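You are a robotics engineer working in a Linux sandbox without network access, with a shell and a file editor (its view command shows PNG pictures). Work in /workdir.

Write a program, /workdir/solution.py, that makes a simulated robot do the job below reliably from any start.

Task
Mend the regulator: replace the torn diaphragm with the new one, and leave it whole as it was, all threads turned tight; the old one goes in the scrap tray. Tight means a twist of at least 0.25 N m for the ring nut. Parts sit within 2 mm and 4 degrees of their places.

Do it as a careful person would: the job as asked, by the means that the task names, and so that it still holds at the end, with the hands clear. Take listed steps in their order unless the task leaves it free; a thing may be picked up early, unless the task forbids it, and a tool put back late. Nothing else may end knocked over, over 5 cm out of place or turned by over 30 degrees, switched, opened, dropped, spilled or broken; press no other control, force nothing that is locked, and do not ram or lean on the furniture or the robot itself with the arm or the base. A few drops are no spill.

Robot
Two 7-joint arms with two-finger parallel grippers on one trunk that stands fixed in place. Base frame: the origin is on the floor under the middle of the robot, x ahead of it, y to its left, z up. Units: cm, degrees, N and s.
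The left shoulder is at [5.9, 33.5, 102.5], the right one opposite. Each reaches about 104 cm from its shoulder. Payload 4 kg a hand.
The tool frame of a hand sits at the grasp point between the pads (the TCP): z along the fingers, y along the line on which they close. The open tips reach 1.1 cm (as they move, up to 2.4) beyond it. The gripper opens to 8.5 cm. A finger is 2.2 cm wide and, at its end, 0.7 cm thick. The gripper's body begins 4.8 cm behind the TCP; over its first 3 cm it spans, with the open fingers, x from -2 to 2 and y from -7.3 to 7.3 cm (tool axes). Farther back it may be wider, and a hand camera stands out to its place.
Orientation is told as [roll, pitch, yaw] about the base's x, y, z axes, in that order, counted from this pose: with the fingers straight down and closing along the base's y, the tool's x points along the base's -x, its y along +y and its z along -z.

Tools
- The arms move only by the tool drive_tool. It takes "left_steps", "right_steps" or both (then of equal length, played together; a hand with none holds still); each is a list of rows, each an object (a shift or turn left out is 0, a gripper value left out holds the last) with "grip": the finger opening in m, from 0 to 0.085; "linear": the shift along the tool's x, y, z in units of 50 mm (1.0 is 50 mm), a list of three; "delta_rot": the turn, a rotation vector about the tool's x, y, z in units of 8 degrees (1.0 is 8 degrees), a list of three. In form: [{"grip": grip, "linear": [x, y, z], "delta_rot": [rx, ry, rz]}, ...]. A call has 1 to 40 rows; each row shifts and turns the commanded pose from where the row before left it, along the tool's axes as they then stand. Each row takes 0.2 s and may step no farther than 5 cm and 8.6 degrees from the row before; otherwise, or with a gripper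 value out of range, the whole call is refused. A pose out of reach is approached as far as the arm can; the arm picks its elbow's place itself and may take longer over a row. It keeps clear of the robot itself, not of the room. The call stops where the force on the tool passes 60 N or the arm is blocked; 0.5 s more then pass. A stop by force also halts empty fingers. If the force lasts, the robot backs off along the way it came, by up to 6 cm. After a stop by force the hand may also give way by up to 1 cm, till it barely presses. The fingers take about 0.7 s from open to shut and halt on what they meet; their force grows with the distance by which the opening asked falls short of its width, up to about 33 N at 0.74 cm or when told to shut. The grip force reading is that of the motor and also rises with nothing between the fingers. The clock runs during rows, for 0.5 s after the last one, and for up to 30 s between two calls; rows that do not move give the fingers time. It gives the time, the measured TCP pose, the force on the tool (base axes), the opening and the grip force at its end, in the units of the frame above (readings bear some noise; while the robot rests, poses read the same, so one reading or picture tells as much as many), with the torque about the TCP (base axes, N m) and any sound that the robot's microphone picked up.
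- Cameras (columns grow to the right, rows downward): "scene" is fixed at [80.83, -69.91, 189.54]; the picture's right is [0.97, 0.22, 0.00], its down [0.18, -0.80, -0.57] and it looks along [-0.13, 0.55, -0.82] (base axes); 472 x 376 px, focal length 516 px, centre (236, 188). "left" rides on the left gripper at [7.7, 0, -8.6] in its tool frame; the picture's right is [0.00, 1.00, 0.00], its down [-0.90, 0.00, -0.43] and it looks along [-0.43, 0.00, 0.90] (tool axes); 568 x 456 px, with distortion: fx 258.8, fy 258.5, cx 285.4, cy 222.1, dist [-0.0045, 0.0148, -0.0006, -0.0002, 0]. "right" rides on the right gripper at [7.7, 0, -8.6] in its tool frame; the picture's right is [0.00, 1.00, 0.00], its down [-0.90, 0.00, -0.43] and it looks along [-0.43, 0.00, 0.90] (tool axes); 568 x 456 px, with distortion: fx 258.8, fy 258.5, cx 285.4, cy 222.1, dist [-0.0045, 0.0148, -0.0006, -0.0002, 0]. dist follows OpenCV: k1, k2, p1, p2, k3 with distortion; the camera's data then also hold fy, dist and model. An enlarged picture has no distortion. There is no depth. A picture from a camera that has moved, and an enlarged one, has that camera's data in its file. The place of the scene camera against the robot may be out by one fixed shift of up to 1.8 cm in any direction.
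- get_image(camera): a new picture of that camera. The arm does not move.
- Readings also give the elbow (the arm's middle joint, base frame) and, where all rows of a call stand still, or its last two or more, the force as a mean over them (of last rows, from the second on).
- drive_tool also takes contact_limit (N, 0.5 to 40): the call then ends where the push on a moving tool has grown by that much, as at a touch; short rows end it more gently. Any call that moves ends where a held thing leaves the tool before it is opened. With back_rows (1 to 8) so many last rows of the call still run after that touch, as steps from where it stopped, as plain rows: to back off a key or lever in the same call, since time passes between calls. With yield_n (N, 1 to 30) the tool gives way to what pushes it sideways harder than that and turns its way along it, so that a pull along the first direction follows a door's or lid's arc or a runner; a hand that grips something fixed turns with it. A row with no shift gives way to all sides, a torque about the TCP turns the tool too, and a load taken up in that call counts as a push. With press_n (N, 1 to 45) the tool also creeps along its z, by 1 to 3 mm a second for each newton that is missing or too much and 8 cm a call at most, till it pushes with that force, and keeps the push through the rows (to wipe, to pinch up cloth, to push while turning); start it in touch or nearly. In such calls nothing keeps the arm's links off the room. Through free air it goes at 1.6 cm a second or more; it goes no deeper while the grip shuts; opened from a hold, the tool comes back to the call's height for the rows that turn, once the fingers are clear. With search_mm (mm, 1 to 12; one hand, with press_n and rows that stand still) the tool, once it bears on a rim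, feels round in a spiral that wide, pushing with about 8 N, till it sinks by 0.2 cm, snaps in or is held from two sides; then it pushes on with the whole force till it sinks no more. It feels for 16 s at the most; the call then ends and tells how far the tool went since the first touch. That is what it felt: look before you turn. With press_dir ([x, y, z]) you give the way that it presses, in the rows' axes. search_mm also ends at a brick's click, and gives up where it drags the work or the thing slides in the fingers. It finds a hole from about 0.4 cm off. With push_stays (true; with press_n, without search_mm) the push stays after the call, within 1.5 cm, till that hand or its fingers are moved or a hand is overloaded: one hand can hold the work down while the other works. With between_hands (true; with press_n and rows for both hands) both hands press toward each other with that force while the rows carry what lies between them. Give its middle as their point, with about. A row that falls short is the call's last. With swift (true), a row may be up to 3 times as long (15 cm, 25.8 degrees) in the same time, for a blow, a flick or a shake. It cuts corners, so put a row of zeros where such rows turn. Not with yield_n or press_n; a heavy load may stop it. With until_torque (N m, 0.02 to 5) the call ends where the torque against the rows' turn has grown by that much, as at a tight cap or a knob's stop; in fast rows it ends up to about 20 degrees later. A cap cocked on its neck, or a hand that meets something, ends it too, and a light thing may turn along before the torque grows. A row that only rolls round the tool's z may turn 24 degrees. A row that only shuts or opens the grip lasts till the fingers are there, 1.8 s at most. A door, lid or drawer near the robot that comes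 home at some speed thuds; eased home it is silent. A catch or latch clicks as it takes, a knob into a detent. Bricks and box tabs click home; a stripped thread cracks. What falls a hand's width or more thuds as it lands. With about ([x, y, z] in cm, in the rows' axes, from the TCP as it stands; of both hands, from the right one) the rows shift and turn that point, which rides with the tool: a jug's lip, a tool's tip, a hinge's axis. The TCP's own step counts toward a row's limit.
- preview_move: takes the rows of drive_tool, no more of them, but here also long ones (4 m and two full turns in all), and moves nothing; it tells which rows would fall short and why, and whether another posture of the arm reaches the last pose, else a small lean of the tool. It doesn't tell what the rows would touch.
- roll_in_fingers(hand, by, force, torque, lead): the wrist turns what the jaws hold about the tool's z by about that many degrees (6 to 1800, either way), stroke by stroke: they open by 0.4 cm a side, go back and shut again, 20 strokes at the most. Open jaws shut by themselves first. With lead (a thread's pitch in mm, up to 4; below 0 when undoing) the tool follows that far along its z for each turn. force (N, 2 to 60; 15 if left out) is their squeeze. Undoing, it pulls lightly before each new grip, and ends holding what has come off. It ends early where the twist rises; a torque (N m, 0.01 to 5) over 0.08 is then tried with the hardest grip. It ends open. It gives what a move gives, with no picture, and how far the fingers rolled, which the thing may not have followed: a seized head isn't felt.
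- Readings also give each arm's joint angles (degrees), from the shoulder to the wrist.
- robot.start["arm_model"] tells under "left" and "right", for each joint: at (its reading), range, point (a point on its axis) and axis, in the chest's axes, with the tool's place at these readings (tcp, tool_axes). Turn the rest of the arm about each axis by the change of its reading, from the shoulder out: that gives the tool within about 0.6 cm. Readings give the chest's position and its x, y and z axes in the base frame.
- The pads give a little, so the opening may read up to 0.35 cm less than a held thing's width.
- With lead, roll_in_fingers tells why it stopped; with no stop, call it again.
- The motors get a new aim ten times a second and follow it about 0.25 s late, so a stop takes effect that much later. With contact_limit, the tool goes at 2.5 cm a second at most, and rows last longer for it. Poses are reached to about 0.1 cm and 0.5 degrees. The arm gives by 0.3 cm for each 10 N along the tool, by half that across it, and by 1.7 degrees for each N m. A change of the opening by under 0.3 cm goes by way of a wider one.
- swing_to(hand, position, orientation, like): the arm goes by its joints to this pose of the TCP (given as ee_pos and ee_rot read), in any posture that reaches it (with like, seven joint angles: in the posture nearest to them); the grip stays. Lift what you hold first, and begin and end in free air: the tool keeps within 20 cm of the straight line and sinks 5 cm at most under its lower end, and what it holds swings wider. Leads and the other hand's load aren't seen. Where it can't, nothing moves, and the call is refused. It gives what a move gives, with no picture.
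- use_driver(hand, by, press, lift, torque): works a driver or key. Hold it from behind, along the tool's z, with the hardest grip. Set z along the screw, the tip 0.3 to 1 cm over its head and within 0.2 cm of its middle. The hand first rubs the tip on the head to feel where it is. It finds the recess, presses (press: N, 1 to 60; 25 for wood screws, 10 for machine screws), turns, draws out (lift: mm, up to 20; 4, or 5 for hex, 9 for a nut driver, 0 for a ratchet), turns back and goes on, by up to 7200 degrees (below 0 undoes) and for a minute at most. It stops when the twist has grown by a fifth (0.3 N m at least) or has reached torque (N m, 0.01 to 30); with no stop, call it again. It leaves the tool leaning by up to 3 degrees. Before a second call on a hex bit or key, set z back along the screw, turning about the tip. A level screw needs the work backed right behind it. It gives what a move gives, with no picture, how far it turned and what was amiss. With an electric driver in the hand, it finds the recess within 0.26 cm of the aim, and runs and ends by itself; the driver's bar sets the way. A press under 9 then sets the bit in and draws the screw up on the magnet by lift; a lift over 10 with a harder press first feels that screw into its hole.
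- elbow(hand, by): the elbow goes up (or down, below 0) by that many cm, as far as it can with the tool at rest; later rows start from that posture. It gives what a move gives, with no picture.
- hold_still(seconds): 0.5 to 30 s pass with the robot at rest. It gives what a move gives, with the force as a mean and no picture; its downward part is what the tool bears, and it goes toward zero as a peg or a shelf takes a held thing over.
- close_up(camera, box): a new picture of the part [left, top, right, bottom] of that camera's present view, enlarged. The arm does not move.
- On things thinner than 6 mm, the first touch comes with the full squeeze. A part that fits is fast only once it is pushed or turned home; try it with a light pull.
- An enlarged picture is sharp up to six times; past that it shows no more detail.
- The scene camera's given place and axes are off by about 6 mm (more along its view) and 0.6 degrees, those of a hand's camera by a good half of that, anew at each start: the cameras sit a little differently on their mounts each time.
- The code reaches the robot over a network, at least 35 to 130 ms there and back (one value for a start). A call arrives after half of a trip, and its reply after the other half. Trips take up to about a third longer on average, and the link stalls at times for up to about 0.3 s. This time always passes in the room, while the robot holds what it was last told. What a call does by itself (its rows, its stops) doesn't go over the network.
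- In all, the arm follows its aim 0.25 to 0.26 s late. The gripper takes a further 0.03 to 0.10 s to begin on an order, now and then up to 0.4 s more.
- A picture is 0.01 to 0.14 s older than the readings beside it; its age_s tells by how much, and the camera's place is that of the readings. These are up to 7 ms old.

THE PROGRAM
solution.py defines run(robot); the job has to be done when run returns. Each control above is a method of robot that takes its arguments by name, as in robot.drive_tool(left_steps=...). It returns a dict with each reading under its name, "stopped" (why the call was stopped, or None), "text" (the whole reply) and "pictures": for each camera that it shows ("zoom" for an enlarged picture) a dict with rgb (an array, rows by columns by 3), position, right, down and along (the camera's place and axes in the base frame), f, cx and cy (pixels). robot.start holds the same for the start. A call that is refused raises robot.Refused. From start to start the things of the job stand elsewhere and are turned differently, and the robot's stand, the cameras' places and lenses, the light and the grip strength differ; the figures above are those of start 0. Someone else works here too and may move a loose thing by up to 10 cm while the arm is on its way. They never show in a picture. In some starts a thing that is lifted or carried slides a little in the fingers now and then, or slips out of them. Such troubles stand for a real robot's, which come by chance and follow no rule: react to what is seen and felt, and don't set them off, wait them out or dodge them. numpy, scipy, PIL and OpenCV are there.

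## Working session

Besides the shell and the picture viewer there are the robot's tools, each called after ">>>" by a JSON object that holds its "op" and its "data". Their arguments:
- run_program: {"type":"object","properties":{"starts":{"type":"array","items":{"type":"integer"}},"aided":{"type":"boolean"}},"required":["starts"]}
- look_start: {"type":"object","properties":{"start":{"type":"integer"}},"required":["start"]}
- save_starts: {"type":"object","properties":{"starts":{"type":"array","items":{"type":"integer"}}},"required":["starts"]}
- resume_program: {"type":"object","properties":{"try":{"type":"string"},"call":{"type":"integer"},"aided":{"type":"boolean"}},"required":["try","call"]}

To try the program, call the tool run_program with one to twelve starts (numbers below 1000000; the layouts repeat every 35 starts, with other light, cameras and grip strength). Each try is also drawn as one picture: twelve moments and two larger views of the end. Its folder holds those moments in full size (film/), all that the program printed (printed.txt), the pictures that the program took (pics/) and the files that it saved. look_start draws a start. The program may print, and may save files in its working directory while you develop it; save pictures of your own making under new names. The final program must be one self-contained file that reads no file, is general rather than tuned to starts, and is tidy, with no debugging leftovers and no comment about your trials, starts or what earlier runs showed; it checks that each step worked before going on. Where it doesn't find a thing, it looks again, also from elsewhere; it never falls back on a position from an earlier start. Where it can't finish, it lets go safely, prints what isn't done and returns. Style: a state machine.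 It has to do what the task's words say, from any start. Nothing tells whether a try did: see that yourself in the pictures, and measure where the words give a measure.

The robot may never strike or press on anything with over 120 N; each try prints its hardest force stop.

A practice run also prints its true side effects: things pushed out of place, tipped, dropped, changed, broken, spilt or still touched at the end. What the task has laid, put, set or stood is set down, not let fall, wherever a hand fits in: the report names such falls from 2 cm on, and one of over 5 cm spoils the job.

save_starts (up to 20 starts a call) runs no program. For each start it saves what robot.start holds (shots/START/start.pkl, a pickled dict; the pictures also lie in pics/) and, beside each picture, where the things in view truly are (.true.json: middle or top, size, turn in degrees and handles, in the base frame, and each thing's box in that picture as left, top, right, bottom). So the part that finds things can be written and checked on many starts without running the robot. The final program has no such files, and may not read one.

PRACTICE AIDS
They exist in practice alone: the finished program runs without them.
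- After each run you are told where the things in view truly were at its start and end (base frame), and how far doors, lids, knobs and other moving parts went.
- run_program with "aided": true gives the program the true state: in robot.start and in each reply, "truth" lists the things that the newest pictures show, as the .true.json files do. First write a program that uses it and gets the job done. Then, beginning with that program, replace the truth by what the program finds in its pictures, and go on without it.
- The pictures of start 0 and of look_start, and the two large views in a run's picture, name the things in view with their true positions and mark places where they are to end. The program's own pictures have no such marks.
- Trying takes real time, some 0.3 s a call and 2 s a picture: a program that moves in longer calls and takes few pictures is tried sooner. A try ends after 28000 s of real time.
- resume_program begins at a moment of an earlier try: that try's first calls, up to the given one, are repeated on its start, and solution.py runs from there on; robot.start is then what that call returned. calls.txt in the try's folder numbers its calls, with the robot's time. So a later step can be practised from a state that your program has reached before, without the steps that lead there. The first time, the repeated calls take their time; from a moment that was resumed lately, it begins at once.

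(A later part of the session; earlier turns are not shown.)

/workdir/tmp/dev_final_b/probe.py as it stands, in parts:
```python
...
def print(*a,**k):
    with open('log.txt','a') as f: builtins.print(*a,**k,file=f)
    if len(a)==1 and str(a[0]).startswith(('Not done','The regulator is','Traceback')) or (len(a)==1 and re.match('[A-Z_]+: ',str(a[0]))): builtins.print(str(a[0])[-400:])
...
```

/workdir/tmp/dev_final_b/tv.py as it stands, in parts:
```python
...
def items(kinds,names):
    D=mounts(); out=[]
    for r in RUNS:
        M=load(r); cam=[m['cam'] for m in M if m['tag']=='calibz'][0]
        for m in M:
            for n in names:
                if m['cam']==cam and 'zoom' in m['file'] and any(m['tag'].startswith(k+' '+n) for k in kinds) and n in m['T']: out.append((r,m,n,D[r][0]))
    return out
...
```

```bash
cd /workdir && sed -n 85,125p runs/060_start17614/calls.txt | tr '\n' ';'; echo; sed -n 245,275p runs/060_start14500/calls.txt | tr '\n' ';'; ls runs/060_start17614/film; cat dev/hand.py
```

```text
85 150.6 s drive_tool;86 151.7 s drive_tool;87 154.2 s drive_tool;88 155.2 s drive_tool;89 156.4 s drive_tool;90 157.3 s drive_tool;91 158.3 s drive_tool;92 158.4 s close_up;93 159.7 s drive_tool;94 163.9 s drive_tool;95 164.9 s drive_tool;96 166.7 s drive_tool;97 167.8 s drive_tool;98 169.8 s drive_tool;99 173.0 s drive_tool;100 173.9 s drive_tool;101 175.1 s drive_tool;102 176.2 s drive_tool;103 181.6 s drive_tool;104 182.3 s drive_tool;105 184.7 s drive_tool;106 185.7 s drive_tool;107 186.9 s drive_tool;108 187.9 s drive_tool;109 189.2 s drive_tool;110 189.2 s close_up;111 190.5 s drive_tool;112 193.1 s drive_tool;113 194.6 s drive_tool;114 196.3 s drive_tool;115 197.5 s drive_tool;116 198.9 s drive_tool;117 200.0 s drive_tool;118 201.2 s drive_tool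;119 202.2 s drive_tool;120 206.0 s drive_tool;121 206.0 s close_up;122 210.0 s drive_tool;123 210.8 s drive_tool;124 210.8 s close_up;125 211.6 s drive_tool;
245 397.9 s drive_tool;246 397.9 s close_up;247 399.1 s drive_tool;248 401.1 s drive_tool;249 402.3 s drive_tool;250 403.5 s drive_tool;251 405.7 s drive_tool;252 407.2 s drive_tool;253 407.3 s get_image;254 409.3 s drive_tool;255 410.1 s drive_tool;256 410.2 s get_image;257 413.9 s drive_tool;258 415.1 s drive_tool;259 415.1 s close_up;260 418.9 s drive_tool;261 419.7 s drive_tool;262 419.8 s close_up;263 420.6 s drive_tool;264 424.4 s drive_tool;265 424.4 s close_up;266 431.0 s drive_tool;267 431.9 s drive_tool;268 432.0 s close_up;269 433.1 s drive_tool;270 434.9 s drive_tool;271 436.1 s drive_tool;272 436.1 s close_up;273 437.7 s drive_tool;274 441.1 s drive_tool;275 441.8 s drive_tool;00_0s.png
01_19s.png
02_45s.png
03_69s.png
04_103s.png
05_144s.png
06_193s.png
07_262s.png
08_327s.png
09_408s.png
10_505s.png
11_626s.png


# ---------------------------------------------------------------- a hand at work

LEANS = (-30.0, 72.0)   # how far the tool may lean with a part in it
FINGER_PLAY = 1.6       # how much wider than a part the fingers open round it
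OPEN = 8.5
GIVE = 0.03             # cm that the arm gives for each newton along the tool
SLIDE = 1.0             # how far a part may sink in the fingers unnoticed
HOVER = SLIDE + 0.9     # how high a part is brought over the place where it is to go
# where room is short, a grip is taken this much higher up and this much less deep
EASINGS = ((0, 0), (0.3, 0), (0, 0.3), (0.3, 0.3), (0.6, 0), (0, 0.6))


def hand_spheres(gap):
    """The fingers, the gripper's body, its camera and the wrist as (x, y, z, radius)."""
    tip, half = tip_reach(gap), gap / 2
    side = [(x, half + y, tip - z, 0.0) for x in (-1.1, 0.0, 1.1)
            for y, z in ((0.05, 0.0), (0.7, 0.0), (0.05, 1.2), (1.5, 1.2), (0.05, 2.4), (1.9, 2.4))]
    side += [(0.0, half + 1.3, tip - 4.4, 1.5), (0.0, 5.3, -6.4, 2.2), (0.0, 1.8, -7.0, 2.2),
             (8.2, 3.5, -9.8, 2.4)]
    middle = [(8.2, 0.0, -9.8, 2.4), (0.0, 0.0, -9.8, 4.0)]
    middle += [(0.0, 0.0, -z, 5.0) for z in (14.0, 19.0, 25.0, 31.0)]
    return np.vstack([side, np.multiply(side, [1, -1, 1, 1]), middle])


class Grasp(NamedTuple):
    """Where the tool goes to take a part: its offset from the part's base, and its axes."""
    part: Part
    width: float
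    offset: np.ndarray
    axes: np.ndarray

    @property
    def point(self):
        return self.part.pose.base + self.offset

    @property
    def hold(self):
        return Hold(self.part, self.width, self.part.pose.seen_from(self.point, self.axes))


@dataclass
class Hold:
    """A part between the fingers: its pose in the tool's frame, and how far pictures err on it."""
    part: Part
    width: float
    pose: Pose
    bias: np.ndarray = field(default_factory=lambda: np.zeros(3))

    def lean_for(self, tilt):
        """The lean of the tool that gives the part this tilt; held by its ends, it stays level."""
        x, y, z = self.pose.axis
        if abs(y) > 0.7:
            return 0.0 if abs(abs(tilt) - 90.0) <= 10.0 else np.inf
        return wrap(np.degrees(np.arctan2(x, -z)) - tilt)

    @property
    def skin(self):
        """Points all over the part, in the tool's frame."""
        along = self.pose.at(np.linspace(0.0, self.part.shape.height, 3)[:, None])
        return np.vstack([*Body(self.part.shape, self.pose).hulls(), along])

    def tool_point(self, goal, axes):
        """Where the tool is when the part's lowest point is at the goal's height, right over it."""
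        middle = axes @ self.pose.at(self.part.shape.height / 2)
        return goal - flat(middle) - UP * (self.skin @ axes[2]).min()


class Hand(Arm):
    """An arm with its gripper and camera, moving among the things on the bench."""

    def __init__(self, link, side, bench):
        super().__init__(link, side)
        self.bench, self.camera = bench, Camera(link, self)
        self.hold = None

    # ------------------------------------------------------------ planning

    def room(self, poses, gap, hold=None, care=1.0, bulk_only=False):
        """For each pose of the tool, how far the hand keeps off everything."""
        spheres = hand_spheres(gap)
        if bulk_only:
            spheres = spheres[spheres[:, 3] > 0]
        points = np.array([point + spheres[:, :3] @ axes.T for point, axes in poses])
        return (self.bench.room(points, hold and hold.part, care) - spheres[:, 3]).min(1)

    def workable(self, poses, hold, care):
        """At which poses the hand can open and shut round the part, back off and lift it."""
        points, axes = (np.array(column) for column in zip(*poses))
        behind = list(zip(points - 3.0 * axes[..., 2], axes))
        good = np.all([self.spare_reach(points + UP * lift, axes) > care for lift in (0.0, 7.0)], 0)
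        for stage, gap in ((poses, hold.width), (poses, hold.width + FINGER_PLAY),
                           (behind, hold.width + FINGER_PLAY)):
            if good.any():
                good &= self.room(stage, gap, hold, care) > 0
        return [pose for pose in compress(poses, good) if self.joints_allow(*pose)]

    def grasps(self, part, slant, care):
        """The ways to take a part with the tool at this slant to its axis, the deepest first."""
        found = []
        grips = [grip for grip in part.grips if abs(slant) == 90 or not grip.by_ends]
        for grip, (rise, back) in product(grips, EASINGS):
            poses = []
            for turn in range(0, 360, 15):
                axes = part.pose.frame @ tool_axes(turn, slant)
                along = part.pose.axis
                if grip.by_ends:
                    axes, along = axes @ turned(UP * 90.0), axes[:, 1] * np.sign(slant)
                depth = grip.depth - back - tip_reach(grip.width)
                poses.append((part.pose.at(grip.height) + rise * along + depth * axes[:, 2], axes))
            hold = Hold(part, grip.width, part.pose.seen_from(*poses[0]))
            spheres = hand_spheres(grip.width)
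            if np.min(Body(part.shape, hold.pose).distance(spheres[:, :3]) - spheres[:, 3]) < 0.07:
                continue
            poses = self.workable(poses, hold, care)
            if poses:
                room = np.minimum(self.room(poses, OPEN, hold, bulk_only=True), 2.5)
                cost = [abs(self.twist(point, axes)) / 60 + angle(axes[:, 2], -UP) / 10
                        for point, axes in poses]
                point, axes = poses[np.argmin(cost - room)]
                found.append(Grasp(part, grip.width, point - part.pose.base, axes))
        return found

    def set_down_pose(self, hold, goals, tilt, care):
        """The first goal at which the part can be let go with this tilt, and the tool's axes."""
        heading, lean = split_axes(self.aim_axes)[1], hold.lean_for(tilt)
        if not LEANS[0] <= lean <= LEANS[1]:
            return None
        for goal in goals:
            twist = self.present_twist() - wrap(self.azimuth(goal) - self.azimuth(self.aim))
            turns = [turn for turn in range(-330, 331, 15) if abs(twist + turn) < 180]
            choices = [tool_axes(heading + turn, lean) for turn in sorted(turns, key=abs)]
            poses = [(hold.tool_point(goal, axes), axes) for axes in choices]
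            for _, axes in self.workable(poses, hold, care):
                if abs(tilt) <= hold.part.topples or self.can_raise(goal, axes, hold):
                    return goal, axes
        return None

    def can_raise(self, goal, axes, hold):
        """Whether a part that is laid down there leaves room to be taken again and stood up."""
        pose = goal + UP * 3.0, tool_axes(bearing(axes @ hold.pose.axis), -25.0)
        return (abs(self.twist(*pose)) < 120 and self.joints_allow(*pose)
                and self.spare_reach(pose[0] + UP * 7.0, pose[1]) > 2.0
                and self.room([pose], OPEN, hold, bulk_only=True)[0] > 1.0)

    # ------------------------------------------------------------ moving

    def go(self, poses, pace=3.0, grip=None, **options):
        """Follow the poses; a load that stirs in the fingers is checked, and carried on."""
        for _ in range(5):
            arrived = self.follow(poses, pace, grip, **options)
            stirred = "left the tool" in (self.link.now["stopped"] or "")
            self.check_hold()
            if arrived or not stirred:
                return arrived
            apart = [np.linalg.norm(point - self.aim) + angle(axes[:, 0], self.aim_axes[:, 0]) / 8
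                     for point, axes in poses]
            poses = poses[min(np.argmin(apart) + 1, len(poses) - 1):]
        return False

    def clearance(self, poses, grip):
        """For each pose, the room that the hand has, and the part in it even if it slides."""
        rooms = [self.room(poses, gap, self.hold) for gap in {self.gap, grip or self.gap}]
        if self.hold:
            skin = self.hold.skin
            points = np.array([point + skin @ axes.T for point, axes in poses])
            rooms += [self.bench.room(points - UP * sunk, self.hold.part).min(1)
                      for sunk in (0.0, SLIDE)]
        return np.min(rooms, 0)

    def arc(self, point, axes, grip, pace, slope):
        """The way to a pose, raised wherever it must be to clear everything; loads stay low."""
        way = self.sweep(point, axes)
        heights = np.linspace(self.aim[2], point[2], len(way))
        along = np.linspace(0.0, span(point - self.aim), len(way))
        if self.hold:
            heights[1:-1] = heights.min() + np.minimum(along, along[::-1])[1:-1].clip(0, 8) / 2

        def poses(indices):
            return [(self.drawn_in(flat(way[i][0]) + UP * heights[i], way[i][1]), way[i][1])
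                    for i in indices]
        tight = np.arange(len(way))
        while len(tight := tight[self.clearance(poses(tight), grip) < 0.7]):
            heights[tight] += 0.4
            if heights.max() > self.bench.table + 70.0:
                raise Trouble("there is no clear way")
        apart = np.maximum(np.abs(along[:, None] - along) - 0.6 * pace, 0.0)
        heights = (heights - slope * apart).max(1)
        return poses(range(len(way)))

    def cross(self, point, axes, grip):
        """Go straight up, over to the pose and down to it; tells whether the joints allowed it."""
        pace, slope = (1.5, 2.0) if self.hold else (3.0, 0.5)
        arc = self.arc(point, axes, grip, pace, slope)
        for leg, speed, opening in ((arc[:1], 0.7 * pace, None), (arc[1:], pace, grip),
                                    ([(point, axes)], 0.7 * pace, None)):
            needed = leg[-1] is arc[-1] or np.linalg.norm(leg[-1][0] - self.aim) > 0.05
            if needed and not self.go(leg, speed, opening):
                if self.link.now["stopped"]:
                    raise Trouble(f"the arm was stopped: {self.link.now['stopped']}")
                return False
        return True

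    def travel(self, point, axes, grip=None):
        """Go to a pose by a clear way; from a plain posture, if it can't be done from this one."""
        plain = not self.hold and angle(axes[:, 2], -UP) < 45.0
        if not self.cross(point, axes, grip) or (plain and self.wound_up):
            self.unwind()
            if not self.cross(point, axes, grip):
                self.barred.append((point, axes))
                raise OutOfReach("the arm did not get there")

    def stand_off(self, point, axes):
        """Bring the open hand as near to a pose as is clear and within reach."""
        for lift in np.arange(0.0, 30.0):
            pose = self.drawn_in(point + UP * lift, axes), axes
            if self.room([pose], OPEN)[0] > 1.0:
                break
        self.travel(*pose, grip=OPEN)

    def look_from(self, point, axes):
        """For a look it will do to get near the pose."""
        with suppress(OutOfReach):
            self.stand_off(point, axes)

    def look_at(self, point, twist, lean, distance):
        """Have the point in view, this far beyond the open fingers."""
        axes = tool_axes(self.azimuth(point) + twist, lean)
        self.look_from(point - distance * axes[:, 2], axes)

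    def look_down_on(self, point, heading, height):
        """Have the camera straight over the point."""
        poses = [(point + UP * height - axes @ self.camera.offset, axes)
                 for axes in (tool_axes(heading + turn, 15.0) for turn in range(0, 360, 30))]
        poses = [pose for pose in poses if abs(self.twist(*pose)) < MOST_TWIST]
        cost = [abs(wrap(split_axes(pose[1])[1] - heading)) / 180 - min(self.spare_reach(*pose), 0)
                for pose in poses]
        self.look_from(*poses[np.argmin(cost - np.minimum(self.room(poses, OPEN), 1.0))])

    def withdraw(self):
        """Open the fingers a little, if they are round something, and back away."""
        width = self.hold.width if self.hold else self.gap
        self.hold, self.in_free_air = None, True
        if width < OPEN - FINGER_PLAY:
            self.set_grip(width + FINGER_PLAY)
        self.move(self.drawn_in(self.aim - 4.5 * self.aim_axes[:, 2], self.aim_axes), pace=1.5)

    # ------------------------------------------------------------ holding

    def grips(self, width):
        return abs(self.gap - width) < 0.35 and self.reading("gripper_force") > 8.0

    def check_hold(self):
        if self.hold and not self.grips(self.hold.width):
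            self.force()
            if not self.grips(self.hold.width):
                part = self.hold.part
                self.bench.lose(part, self.held_pose().base)
                self.withdraw()
                raise Trouble(f"the {part.name} is not in the fingers")

    def held_pose(self):
        return self.hold.pose.carried_to(self.position, self.axes)

    def take(self, grasp):
        """Close in on a part from the pose behind it, and grip it."""
        behind = grasp.point - 3.0 * grasp.axes[:, 2]
        if not (self.move(behind, grasp.axes, pace=2.0, grip=grasp.width + FINGER_PLAY)
                and self.move(grasp.point, pace=0.8, contact_limit=8.0)):
            self.bench.lose(grasp.part, grasp.part.pose.base)
            self.withdraw()
            raise Trouble(f"the fingers met something on the way to the {grasp.part.name}")
        self.set_grip(0.0)
        pose = grasp.part.pose.seen_from(self.position, self.axes)
        pose.base[1] -= pose.at(grasp.part.shape.height / 2)[1]  # the fingers have centred it
        self.hold = Hold(grasp.part, grasp.width, pose)
        self.check_hold()
        self.bench.lift_out(grasp.part)

    def sight_hold(self):
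        """By how much the held part shows off the place where it is thought to be (tool's axes)."""
        part, guess = self.hold.part, self.held_pose()
        if part is self.bench.spring:  # its coils look alike at any height
            return self.hold.bias
        view = self.camera.close(guess.at(part.shape.height / 2), 3.5)
        shifts = [0.08 * unit(flat(self.axes[:, 0])), 0.03 * self.axes[:, 1], 0.5 * UP]
        pose, agreement = fit_shape([view], part.shape, guess, shifts,
                                    others=self.bench.occluders(part))
        return (pose.base - guess.base) @ self.axes if agreement > 0.45 else self.hold.bias

    def note_hold(self):
        """Look at a part that was just gripped, to have something to compare with."""
        self.hold.bias = self.sight_hold().clip(-0.3, 0.3)

    def follow_slide(self):
        self.hold.pose.base = self.hold.pose.base + self.sight_hold() - self.hold.bias

    def height_over(self, level):
        """How far the held part's lowest point is over this level."""
        return self.position[2] + (self.hold.skin @ self.axes[2]).min() - level

    def lower(self, level, overshoot=0.5):
        """Lower the part till it touches something."""
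        self.in_free_air = False
        way = [(self.aim - UP * (self.height_over(level) + overshoot), self.aim_axes)]
        if self.go(way, 0.3, contact_limit=3.5):
            raise Trouble(f"the {self.hold.part.name} found nothing to rest on")

    def set_down(self, goal, axes):
        """Carry the part over a goal on the table or in the tray and let it go there."""
        part = self.hold.part
        self.travel(self.hold.tool_point(goal + UP * HOVER, axes), axes)
        self.lower(goal[2], 1.2)
        if self.height_over(goal[2]) > 1.5:
            self.bench.map.block(goal, part.shape.radius + 2.0)
            raise Trouble(f"something is in the way of the {part.name}")
        pose = self.held_pose()
        part.last_seen = flat(pose.base) + UP * goal[2]
        if pose.tilt < 20.0:
            part.pose = Pose(part.last_seen)
        self.withdraw()

    def press(self, rows, **options):
        """Push the part straight down for a while, the way that the options say."""
        self.link.call("drive_tool", **{f"{self.side}_steps": [{}] * rows}, press_n=6.0,
                       press_dir=(-UP @ self.aim_axes).round(4).tolist(), **options)
        self.aim = self.position - UP * GIVE * self.reading("ft_force")[2]
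        self.aim_axes = self.axes
        self.check_hold()

    def is_down(self, level, slack):
        """Whether the part is down at this level; it may seem too high only for having slid."""
        if self.height_over(level) > slack:
            self.follow_slide()
        return self.height_over(level) < slack

    def insert(self, axes):
        """Carry the part over the regulator, feel it into its place and let it go."""
        part = self.hold.part
        goal = self.bench.fitted_pose(part).base
        ready = flat(goal) + UP * (self.bench.top() + HOVER)
        self.travel(self.hold.tool_point(ready, axes), axes)
        self.follow_slide()
        self.go([(flat(self.hold.tool_point(ready, axes)) + UP * self.aim[2], axes)], 0.5)
        self.lower(goal[2])
        if not self.is_down(goal[2], part.slack / 2):
            for rows, options in ((18, {"yield_n": 1.0}), (3, {"search_mm": 3.5}),
                                  (3, {"search_mm": 5.0})):
                self.press(rows, **options)
                if self.is_down(goal[2], part.slack):
                    break
            else:
                self.bench.in_doubt = True
                raise Trouble(f"the {part.name} does not go in")
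        self.bench.put_in(part)
        self.withdraw()

    def roll(self, degrees, rise=0.0, spin=8.0, **options):
        """Turn the upright tool about its own axis, anticlockwise from above."""
        shares = np.linspace(0.0, 1.0, int(abs(degrees) // 20) + 2)[1:]
        poses = [(self.aim + UP * rise * share, turned(UP * degrees * share) @ self.aim_axes)
                 for share in shares]
        return self.follow(poses, spin=spin, **options)
```

```bash
cd /workdir && sed -n 400,600p dev/job.py; python3 - <<'E'
import cv2,numpy as np
a=[cv2.imread(f'/workdir/runs/060_start17614/film/{n}.png') for n in ('05_144s','06_193s','07_262s')]
print([x.shape for x in a])
cv2.imwrite('/workdir/tmp/a.png',np.hstack(a))
E
```

```text
        if not self.hand.hold:
            self.fetch(part, spots, part.release_tilts)
        self.hand.set_down(*self.placing(spots, part.release_tilts))
        if self.bench.in_doubt:
            part.pose = None
        if part.pose:
            self.confirm(part)

    def confirm(self, part, shifts=0.6 * LEVEL, turns=()):
        """Look whether a part that was just let go is where it should be."""
        hand = self.hand
        if part is self.bench.spring:
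            hand.look_down_on(part.middle, split_axes(hand.aim_axes)[1], 14.0)
        else:
            hand.look_from(hand.aim - 2.5 * hand.aim_axes[:, 2], hand.aim_axes)
        self.sight(part, shifts, turns)

    def scrap(self):
        """Set the torn diaphragm down in the tray, wherever the tray is on arrival."""
        bench, part = self.bench, self.bench.old

        def floor():
            return [flat(bench.tray.middle) + UP * (bench.table + TRAY_FLOOR)]
        self.fetch(part, floor(), part.release_tilts)
        hand = self.hand
        for _ in range(3):
            goal, axes = self.placing(floor(), part.release_tilts)
            hand.travel(hand.hold.tool_point(goal + UP * 5.0, axes), axes)
            if not self.note_tray([hand.camera.wide()]):
                hand.travel(hand.drawn_in(hand.aim - 12.0 * axes[:, 2], axes), axes)
                if not self.note_tray([hand.camera.wide()]):
                    raise Trouble("the scrap tray is not where it was")
            if span(floor()[0] - goal) < 1.5:
                break
        hand.set_down(*self.placing(floor(), part.release_tilts))
        if part.pose:
            self.confirm(part)

    def fit(self, part):
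        """Put the next part into the regulator."""
        goals = [self.bench.fitted_pose(part).base]
        self.fetch(part, goals, [0])
        self.hand.note_hold()
        self.hand.insert(self.placing(goals, [0])[1])
        self.confirm_fit(part)

    def confirm_fit(self, part):
        """See that a part in the regulator sits right."""
        bench = self.bench
        if part is bench.spring:
            self.confirm(part, 0.1 * LEVEL)
        else:
            self.confirm(part, np.diag([0.03, 0.03, 0.3]), 2.0 * LEVEL)
        if not bench.sits_right(part):
            bench.lose(part, bench.fitted_pose(part).base)
            raise Trouble(f"the {part.name} does not sit right")
        part.pose = bench.fitted_pose(part)

    def align(self):
        """Turn the bonnet in its place till the slot in its screw runs as it did."""
        bench, bonnet = self.bench, self.bench.bonnet
        hand = self.use(self.nearest_hand(bench.foot))
        for _ in range(4):
            turn = wrap(2.0 * (bench.slot - self.read_slot())) / 2.0
            if abs(turn) < 2.0:
                break
            self.grip_to_turn(bonnet, bonnet.fitted_height, -turn / 2)
            hand.roll(turn, spin=5.0, until_torque=0.15)
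            hand.withdraw()
        self.confirm_fit(bonnet)
        bench.aligned = True

    def tighten(self):
        """Screw the nut down till the twist rises, and again at once with a fresh grip."""
        bench, nut = self.bench, self.bench.nut
        hand = self.use(self.nearest_hand(bench.foot))
        height = nut.pose.base[2] - bench.table
        for stroke in range(8):
            self.grip_to_turn(nut, height, STROKE / 2)
            if stroke == 0:
                hand.shift(-UP * 0.1)
            hand.roll(-STROKE, -THREAD_PITCH * STROKE / 360.0, until_torque=TIGHT_TWIST)
            turn = STROKE / 2 - hand.present_twist()
            height = max(height - THREAD_PITCH * turn / 360.0, NUT_TIGHT)
            if "torque grew" in (self.link.now["stopped"] or ""):
                hand.roll(-15.0, spin=3.0)
                self.tight = turn < 45.0
                if self.tight:
                    break
        nut.pose = Pose(bench.foot + UP * height)
        hand.withdraw()
        self.confirm(nut, np.diag([0.03, 0.03, 0.3]))
        if not self.tight or nut.pose.base[2] > bench.table + NUT_TIGHT + 0.3:
            self.tight, self.jammed = False, True
            raise Trouble("the ring nut did not screw home")

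    def check(self):
        """A last look at the tray and at the torn diaphragm in it."""
        self.hand.look_at(self.bench.old.middle, 0.0, 30.0, 14.0)
        if not self.note_tray([self.hand.camera.wide()]):
            raise Trouble("the scrap tray is not where it was")
        self.sight(self.bench.old)
        self.checked = True


def run(robot):
    Job(robot).run()
[(400, 640, 3), (400, 640, 3), (400, 640, 3)]
```

View /workdir/tmp/a.png

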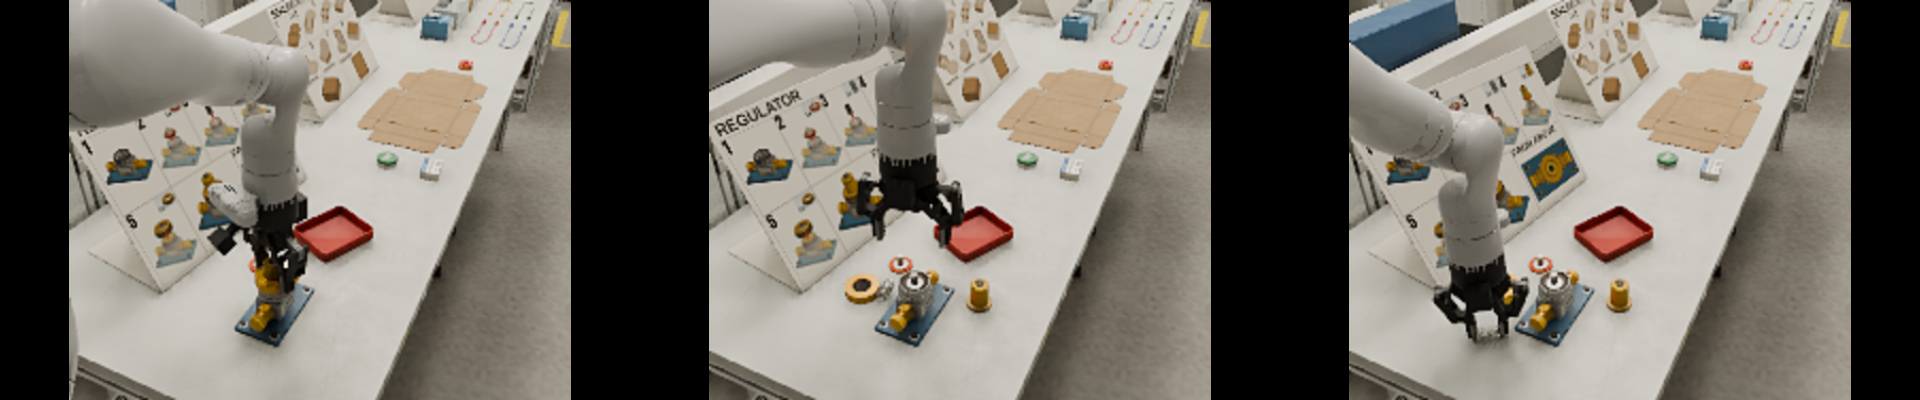

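```bash
cd /workdir && cat > solution.py <<'E'
def run(robot):
    s = robot.start
    print({k: s[k] for k in s if k.startswith('left_') or k in ('t', 'stopped')})
    seen = {}
    for cam in ('scene', 'left'):
        r = robot.get_image(camera=cam)
        for t in r.get('truth', []):
            print(cam, {k: v for k, v in t.items() if k != 'box'})
    robot.close_up(camera='left', box=[184, 180, 384, 340])
E
```

```text
(no output)
```

>>> {"op": "resume_program", "data": {"try": "060_start17614", "call": 98, "aided": true}}

```text
start 17614: the program ran to its end; ended at 172 s after 3 calls; force stops 0; side effects: reg bonnet is still touched; picture: runs/061_start17614/film.png
truly, at the start (base frame, cm): diaphragm middle [71.8, 1.0, 75.1], turned -152.0 degrees; bonnet middle [60.8, 1.4, 82.3], turned -45.0 degrees; ring nut middle [60.8, 1.4, 80.2], turned -45.0 degrees; scrap tray top [74.7, -13.6, 74.4], turned 108.0 degrees; scrap tray middle [74.7, -13.6, 75.2], turned 108.0 degrees
truly, at the end (base frame, cm): diaphragm middle [71.8, 1.0, 75.1], turned -152.0 degrees; spring middle [60.8, 1.4, 81.8], turned -45.0 degrees; bonnet middle [60.8, 1.4, 87.9], turned -45.0 degrees; ring nut middle [67.8, 8.4, 74.8], turned -7.0 degrees; torn diaphragm middle [60.8, 1.4, 80.7], turned -45.0 degrees; scrap tray top [74.7, -13.6, 74.4], turned 108.0 degrees; scrap tray middle [74.7, -13.6, 75.2], turned 108.0 degrees; regulator leaflet middle [90.5, 6.8, 87.3], turned -54.0 degrees
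{'stopped': None, 't': 172.1, 'left_ee_pos': [60.82, 1.31, 89.69], 'left_ee_rot': [0.2, -0.1, 150.1], 'left_ft_force': [-0.6, 0.1, -0.2], 'left_wrist_torque': [-0.01, -0.01, 0.02], 'left_finger_gap': 2.92, 'left_gripper_force': 39.5, 'left_joint angles': [14.5, 57.9, -43.6, 52.1, 36.1, 81.0, -18.0], 'left_elbow': [40.48, 24.69, 125.11]}
scene {'name': 'diaphragm', 'centre': [71.8, 1.0, 75.1], 'size': [4.2, 4.2, 2.3], 'yaw': -152.0, 'tilt': 0, 'foot_top_z': [74.0, 76.3]}
scene {'name': 'spring', 'centre': [60.8, 1.4, 81.8], 'size': [2.0, 2.0, 3.4], 'yaw': -45.0, 'tilt': 0, 'foot_top_z': [80.1, 83.5]}
scene {'name': 'bonnet', 'centre': [60.8, 1.3, 87.9], 'size': [4.2, 4.2, 4.7], 'yaw': -45.0, 'tilt': 0, 'foot_top_z': [85.5, 90.3]}
scene {'name': 'ring nut', 'centre': [67.8, 8.4, 74.8], 'size': [5.7, 5.7, 1.6], 'yaw': -7.0, 'tilt': 0, 'foot_top_z': [74.0, 75.6]}
scene {'name': 'torn diaphragm', 'centre': [60.8, 1.4, 80.7], 'size': [4.2, 4.2, 2.3], 'yaw': -45.0, 'tilt': 0, 'foot_top_z': [79.5, 81.8]}
scene {'name': 'scrap tray', 'top': [74.7, -13.6, 74.4], 'size': [11.4, 9.4], 'yaw': 108.0}
scene {'name': 'scrap tray', 'centre': [74.7, -13.6, 75.2], 'size': [12.0, 10.0, 2.5], 'yaw': 108.0, 'tilt': 0, 'foot_top_z': [74.0, 76.5]}
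scene {'name': 'regulator leaflet', 'centre': [90.5, 6.8, 87.3], 'size': [42.0, 19.3, 26.5], 'yaw': -54.0, 'tilt': 0, 'foot_top_z': [74.0, 100.5]}
left {'name': 'diaphragm', 'centre': [71.8, 1.0, 75.1], 'size': [4.2, 4.2, 2.3], 'yaw': -152.0, 'tilt': 0, 'foot_top_z': [74.0, 76.3]}
left {'name': 'spring', 'centre': [60.8, 1.4, 81.8], 'size': [2.0, 2.0, 3.4], 'yaw': -45.0, 'tilt': 0, 'foot_top_z': [80.1, 83.5]}
left {'name': 'bonnet', 'centre': [60.8, 1.3, 87.9], 'size': [4.2, 4.2, 4.7], 'yaw': -45.0, 'tilt': 0, 'foot_top_z': [85.5, 90.3]}
left {'name': 'ring nut', 'centre': [67.8, 8.4, 74.8], 'size': [5.7, 5.7, 1.6], 'yaw': -7.0, 'tilt': 0, 'foot_top_z': [74.0, 75.6]}
left {'name': 'torn diaphragm', 'centre': [60.8, 1.4, 80.7], 'size': [4.2, 4.2, 2.3], 'yaw': -45.0, 'tilt': 0, 'foot_top_z': [79.5, 81.8]}
left {'name': 'scrap tray', 'top': [74.7, -13.6, 74.4], 'size': [11.4, 9.4], 'yaw': 108.0}
left {'name': 'scrap tray', 'centre': [74.7, -13.6, 75.2], 'size': [12.0, 10.0, 2.5], 'yaw': 108.0, 'tilt': 0, 'foot_top_z': [74.0, 76.5]}
left {'name': 'regulator leaflet', 'centre': [90.5, 6.8, 87.3], 'size': [42.0, 19.3, 26.5], 'yaw': -54.0, 'tilt': 0, 'foot_top_z': [74.0, 100.5]}
```

>>> {"op": "resume_program", "data": {"try": "060_start17614", "call": 99, "aided": true}}

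```text
start 17614: the program ran to its end; ended at 176 s after 3 calls; force stops 0; side effects: reg bonnet is still touched; picture: runs/062_start17614/film.png
truly, at the start (base frame, cm): diaphragm middle [71.8, 1.0, 75.1], turned -152.0 degrees; bonnet middle [60.8, 1.4, 82.3], turned -45.0 degrees; ring nut middle [60.8, 1.4, 80.2], turned -45.0 degrees; scrap tray top [74.7, -13.6, 74.4], turned 108.0 degrees; scrap tray middle [74.7, -13.6, 75.2], turned 108.0 degrees
truly, at the end (base frame, cm): diaphragm middle [71.8, 1.0, 75.1], turned -152.0 degrees; spring middle [60.8, 1.4, 81.8], turned -45.0 degrees; bonnet middle [65.9, 15.6, 79.6], turned -117.0 degrees; ring nut middle [67.8, 8.4, 74.8], turned -7.0 degrees; torn diaphragm middle [60.8, 1.4, 80.7], turned -45.0 degrees; scrap tray top [74.7, -13.6, 74.4], turned 108.0 degrees; regulator leaflet middle [90.5, 6.8, 87.3], turned -54.0 degrees; scrap tray middle [74.7, -13.6, 75.2], turned 108.0 degrees
{'stopped': None, 't': 175.4, 'left_ee_pos': [65.92, 15.57, 81.73], 'left_ee_rot': [-0.1, -0.1, 74.9], 'left_ft_force': [-0.6, 0.1, -0.2], 'left_wrist_torque': [-0.01, -0.01, 0.02], 'left_finger_gap': 2.92, 'left_gripper_force': 39.5, 'left_joint angles': [-4.6, 66.0, -55.7, 60.8, 51.4, 75.5, 61.4], 'left_elbow': [43.98, 36.79, 120.01]}
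scene {'name': 'diaphragm', 'centre': [71.8, 1.0, 75.1], 'size': [4.2, 4.2, 2.3], 'yaw': -152.0, 'tilt': 0, 'foot_top_z': [74.0, 76.3]}
scene {'name': 'spring', 'centre': [60.8, 1.4, 81.8], 'size': [2.0, 2.0, 3.4], 'yaw': -45.0, 'tilt': 0, 'foot_top_z': [80.1, 83.5]}
scene {'name': 'bonnet', 'centre': [65.9, 15.6, 79.6], 'size': [4.2, 4.2, 4.7], 'yaw': -117.0, 'tilt': 0, 'foot_top_z': [77.3, 82.0]}
scene {'name': 'ring nut', 'centre': [67.8, 8.4, 74.8], 'size': [5.7, 5.7, 1.6], 'yaw': -7.0, 'tilt': 0, 'foot_top_z': [74.0, 75.6]}
scene {'name': 'torn diaphragm', 'centre': [60.8, 1.4, 80.7], 'size': [4.2, 4.2, 2.3], 'yaw': -45.0, 'tilt': 0, 'foot_top_z': [79.5, 81.8]}
scene {'name': 'scrap tray', 'top': [74.7, -13.6, 74.4], 'size': [11.4, 9.4], 'yaw': 108.0}
scene {'name': 'regulator leaflet', 'centre': [90.5, 6.8, 87.3], 'size': [42.0, 19.3, 26.5], 'yaw': -54.0, 'tilt': 0, 'foot_top_z': [74.0, 100.5]}
scene {'name': 'scrap tray', 'centre': [74.7, -13.6, 75.2], 'size': [12.0, 10.0, 2.5], 'yaw': 108.0, 'tilt': 0, 'foot_top_z': [74.0, 76.5]}
left {'name': 'diaphragm', 'centre': [71.8, 1.0, 75.1], 'size': [4.2, 4.2, 2.3], 'yaw': -152.0, 'tilt': 0, 'foot_top_z': [74.0, 76.3]}
left {'name': 'spring', 'centre': [60.8, 1.4, 81.8], 'size': [2.0, 2.0, 3.4], 'yaw': -45.0, 'tilt': 0, 'foot_top_z': [80.1, 83.5]}
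left {'name': 'bonnet', 'centre': [65.9, 15.6, 79.6], 'size': [4.2, 4.2, 4.7], 'yaw': -117.0, 'tilt': 0, 'foot_top_z': [77.3, 82.0]}
left {'name': 'ring nut', 'centre': [67.8, 8.4, 74.8], 'size': [5.7, 5.7, 1.6], 'yaw': -7.0, 'tilt': 0, 'foot_top_z': [74.0, 75.6]}
left {'name': 'torn diaphragm', 'centre': [60.8, 1.4, 80.7], 'size': [4.2, 4.2, 2.3], 'yaw': -45.0, 'tilt': 0, 'foot_top_z': [79.5, 81.8]}
left {'name': 'scrap tray', 'top': [74.7, -13.6, 74.4], 'size': [11.4, 9.4], 'yaw': 108.0}
left {'name': 'regulator leaflet', 'centre': [90.5, 6.8, 87.3], 'size': [42.0, 19.3, 26.5], 'yaw': -54.0, 'tilt': 0, 'foot_top_z': [74.0, 100.5]}
left {'name': 'scrap tray', 'centre': [74.7, -13.6, 75.2], 'size': [12.0, 10.0, 2.5], 'yaw': 108.0, 'tilt': 0, 'foot_top_z': [74.0, 76.5]}
```

>>> {"op": "resume_program", "data": {"try": "060_start17614", "call": 101, "aided": true}}

```text
start 17614: the program ran to its end; ended at 179 s after 3 calls; force stops 0; side effects: reg bonnet is still touched; picture: runs/063_start17614/film.png
truly, at the start (base frame, cm): diaphragm middle [71.8, 1.0, 75.1], turned -152.0 degrees; bonnet middle [60.8, 1.4, 82.3], turned -45.0 degrees; ring nut middle [60.8, 1.4, 80.2], turned -45.0 degrees; scrap tray top [74.7, -13.6, 74.4], turned 108.0 degrees; scrap tray middle [74.7, -13.6, 75.2], turned 108.0 degrees
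truly, at the end (base frame, cm): diaphragm middle [71.8, 1.0, 75.1], turned -152.0 degrees; spring middle [60.8, 1.4, 81.8], turned -45.0 degrees; bonnet middle [65.9, 15.5, 76.4], turned -120.0 degrees; ring nut middle [67.8, 8.4, 74.8], turned -7.0 degrees; torn diaphragm middle [60.8, 1.4, 80.7], turned -45.0 degrees; scrap tray top [74.7, -13.6, 74.4], turned 108.0 degrees; regulator leaflet middle [90.5, 6.8, 87.3], turned -54.0 degrees; scrap tray middle [74.7, -13.6, 75.2], turned 108.0 degrees
ed; the commanded pose now lies on the row's line, as far along as the tool got", 't': 178.5, 'left_ee_pos': [65.87, 15.41, 78.16], 'left_ee_rot': [0.0, -0.1, 75.1], 'left_ft_force': [-0.7, 0.1, 0.6], 'left_wrist_torque': [-0.01, 0.01, 0.02], 'left_finger_gap': 2.92, 'left_gripper_force': 39.5, 'left_joint angles': [-4.6, 68.8, -55.2, 62.3, 53.6, 72.4, 59.8], 'left_elbow': [44.88, 36.89, 118.11]}
scene {'name': 'diaphragm', 'centre': [71.8, 1.0, 75.1], 'size': [4.2, 4.2, 2.3], 'yaw': -152.0, 'tilt': 0, 'foot_top_z': [74.0, 76.3]}
scene {'name': 'spring', 'centre': [60.8, 1.4, 81.8], 'size': [2.0, 2.0, 3.4], 'yaw': -45.0, 'tilt': 0, 'foot_top_z': [80.1, 83.5]}
scene {'name': 'bonnet', 'centre': [65.9, 15.5, 76.4], 'size': [4.2, 4.2, 4.7], 'yaw': -120.0, 'tilt': 1, 'foot_top_z': [74.0, 78.8]}
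scene {'name': 'ring nut', 'centre': [67.8, 8.4, 74.8], 'size': [5.7, 5.7, 1.6], 'yaw': -7.0, 'tilt': 0, 'foot_top_z': [74.0, 75.6]}
scene {'name': 'torn diaphragm', 'centre': [60.8, 1.4, 80.7], 'size': [4.2, 4.2, 2.3], 'yaw': -45.0, 'tilt': 0, 'foot_top_z': [79.5, 81.8]}
scene {'name': 'scrap tray', 'top': [74.7, -13.6, 74.4], 'size': [11.4, 9.4], 'yaw': 108.0}
scene {'name': 'regulator leaflet', 'centre': [90.5, 6.8, 87.3], 'size': [42.0, 19.3, 26.5], 'yaw': -54.0, 'tilt': 0, 'foot_top_z': [74.0, 100.5]}
scene {'name': 'scrap tray', 'centre': [74.7, -13.6, 75.2], 'size': [12.0, 10.0, 2.5], 'yaw': 108.0, 'tilt': 0, 'foot_top_z': [74.0, 76.5]}
left {'name': 'diaphragm', 'centre': [71.8, 1.0, 75.1], 'size': [4.2, 4.2, 2.3], 'yaw': -152.0, 'tilt': 0, 'foot_top_z': [74.0, 76.3]}
left {'name': 'spring', 'centre': [60.8, 1.4, 81.8], 'size': [2.0, 2.0, 3.4], 'yaw': -45.0, 'tilt': 0, 'foot_top_z': [80.1, 83.5]}
left {'name': 'bonnet', 'centre': [65.9, 15.5, 76.4], 'size': [4.2, 4.2, 4.7], 'yaw': -120.0, 'tilt': 1, 'foot_top_z': [74.0, 78.8]}
left {'name': 'ring nut', 'centre': [67.8, 8.4, 74.8], 'size': [5.7, 5.7, 1.6], 'yaw': -7.0, 'tilt': 0, 'foot_top_z': [74.0, 75.6]}
left {'name': 'torn diaphragm', 'centre': [60.8, 1.4, 80.7], 'size': [4.2, 4.2, 2.3], 'yaw': -45.0, 'tilt': 0, 'foot_top_z': [79.5, 81.8]}
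left {'name': 'scrap tray', 'top': [74.7, -13.6, 74.4], 'size': [11.4, 9.4], 'yaw': 108.0}
left {'name': 'regulator leaflet', 'centre': [90.5, 6.8, 87.3], 'size': [42.0, 19.3, 26.5], 'yaw': -54.0, 'tilt': 0, 'foot_top_z': [74.0, 100.5]}
left {'name': 'scrap tray', 'centre': [74.7, -13.6, 75.2], 'size': [12.0, 10.0, 2.5], 'yaw': 108.0, 'tilt': 0, 'foot_top_z': [74.0, 76.5]}
```

>>> {"op": "resume_program", "data": {"try": "060_start17614", "call": 103, "aided": true}}

```text
start 17614: the program ran to its end; ended at 185 s after 3 calls; force stops 0; side effects: reg bonnet is still touched; picture: runs/064_start17614/film.png
truly, at the start (base frame, cm): diaphragm middle [71.8, 1.0, 75.1], turned -152.0 degrees; bonnet middle [60.8, 1.4, 82.3], turned -45.0 degrees; ring nut middle [60.8, 1.4, 80.2], turned -45.0 degrees; scrap tray top [74.7, -13.6, 74.4], turned 108.0 degrees; scrap tray middle [74.7, -13.6, 75.2], turned 108.0 degrees
truly, at the end (base frame, cm): diaphragm middle [71.8, 1.0, 75.1], turned -152.0 degrees; spring middle [55.9, -4.5, 75.0], turned 134.0 degrees; bonnet middle [59.1, -8.3, 77.3], turned -119.0 degrees; ring nut middle [67.8, 8.4, 74.8], turned -7.0 degrees; torn diaphragm middle [59.5, -6.6, 75.1], turned -47.0 degrees; scrap tray top [74.7, -13.6, 74.4], turned 108.0 degrees; scrap tray middle [74.7, -13.6, 75.2], turned 108.0 degrees; regulator leaflet middle [90.5, 6.8, 87.3], turned -54.0 degrees
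{'stopped': None, 't': 184.8, 'left_ee_pos': [59.11, -8.37, 79.21], 'left_ee_rot': [-0.3, -0.6, 75.2], 'left_ft_force': [-0.6, 4.7, 10.5], 'left_wrist_torque': [0.26, 0.04, -0.01], 'left_finger_gap': 2.92, 'left_gripper_force': 39.5, 'left_joint angles': [23.3, 72.4, -52.9, 44.9, 51.5, 79.1, 46.3], 'left_elbow': [42.98, 17.79, 115.61]}
scene {'name': 'diaphragm', 'centre': [71.8, 1.0, 75.1], 'size': [4.2, 4.2, 2.3], 'yaw': -152.0, 'tilt': 0, 'foot_top_z': [74.0, 76.3]}
scene {'name': 'spring', 'centre': [55.9, -4.5, 75.0], 'size': [2.0, 2.0, 3.4], 'yaw': 134.0, 'tilt': 90, 'foot_top_z': [73.9, 76.1]}
scene {'name': 'bonnet', 'centre': [59.1, -8.3, 77.3], 'size': [4.2, 4.2, 4.7], 'yaw': -119.0, 'tilt': 31, 'foot_top_z': [74.0, 80.6]}
scene {'name': 'ring nut', 'centre': [67.8, 8.4, 74.8], 'size': [5.7, 5.7, 1.6], 'yaw': -7.0, 'tilt': 0, 'foot_top_z': [74.0, 75.6]}
scene {'name': 'torn diaphragm', 'centre': [59.5, -6.6, 75.1], 'size': [4.2, 4.2, 2.3], 'yaw': -47.0, 'tilt': 0, 'foot_top_z': [74.0, 76.3]}
scene {'name': 'scrap tray', 'top': [74.7, -13.6, 74.4], 'size': [11.4, 9.4], 'yaw': 108.0}
scene {'name': 'scrap tray', 'centre': [74.7, -13.6, 75.2], 'size': [12.0, 10.0, 2.5], 'yaw': 108.0, 'tilt': 0, 'foot_top_z': [74.0, 76.5]}
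scene {'name': 'regulator leaflet', 'centre': [90.5, 6.8, 87.3], 'size': [42.0, 19.3, 26.5], 'yaw': -54.0, 'tilt': 0, 'foot_top_z': [74.0, 100.5]}
left {'name': 'diaphragm', 'centre': [71.8, 1.0, 75.1], 'size': [4.2, 4.2, 2.3], 'yaw': -152.0, 'tilt': 0, 'foot_top_z': [74.0, 76.3]}
left {'name': 'spring', 'centre': [55.9, -4.5, 75.0], 'size': [2.0, 2.0, 3.4], 'yaw': 134.0, 'tilt': 90, 'foot_top_z': [73.9, 76.1]}
left {'name': 'bonnet', 'centre': [59.1, -8.3, 77.3], 'size': [4.2, 4.2, 4.7], 'yaw': -119.0, 'tilt': 31, 'foot_top_z': [74.0, 80.6]}
left {'name': 'ring nut', 'centre': [67.8, 8.4, 74.8], 'size': [5.7, 5.7, 1.6], 'yaw': -7.0, 'tilt': 0, 'foot_top_z': [74.0, 75.6]}
left {'name': 'torn diaphragm', 'centre': [59.5, -6.6, 75.1], 'size': [4.2, 4.2, 2.3], 'yaw': -47.0, 'tilt': 0, 'foot_top_z': [74.0, 76.3]}
left {'name': 'scrap tray', 'top': [74.7, -13.6, 74.4], 'size': [11.4, 9.4], 'yaw': 108.0}
left {'name': 'scrap tray', 'centre': [74.7, -13.6, 75.2], 'size': [12.0, 10.0, 2.5], 'yaw': 108.0, 'tilt': 0, 'foot_top_z': [74.0, 76.5]}
left {'name': 'regulator leaflet', 'centre': [90.5, 6.8, 87.3], 'size': [42.0, 19.3, 26.5], 'yaw': -54.0, 'tilt': 0, 'foot_top_z': [74.0, 100.5]}
```

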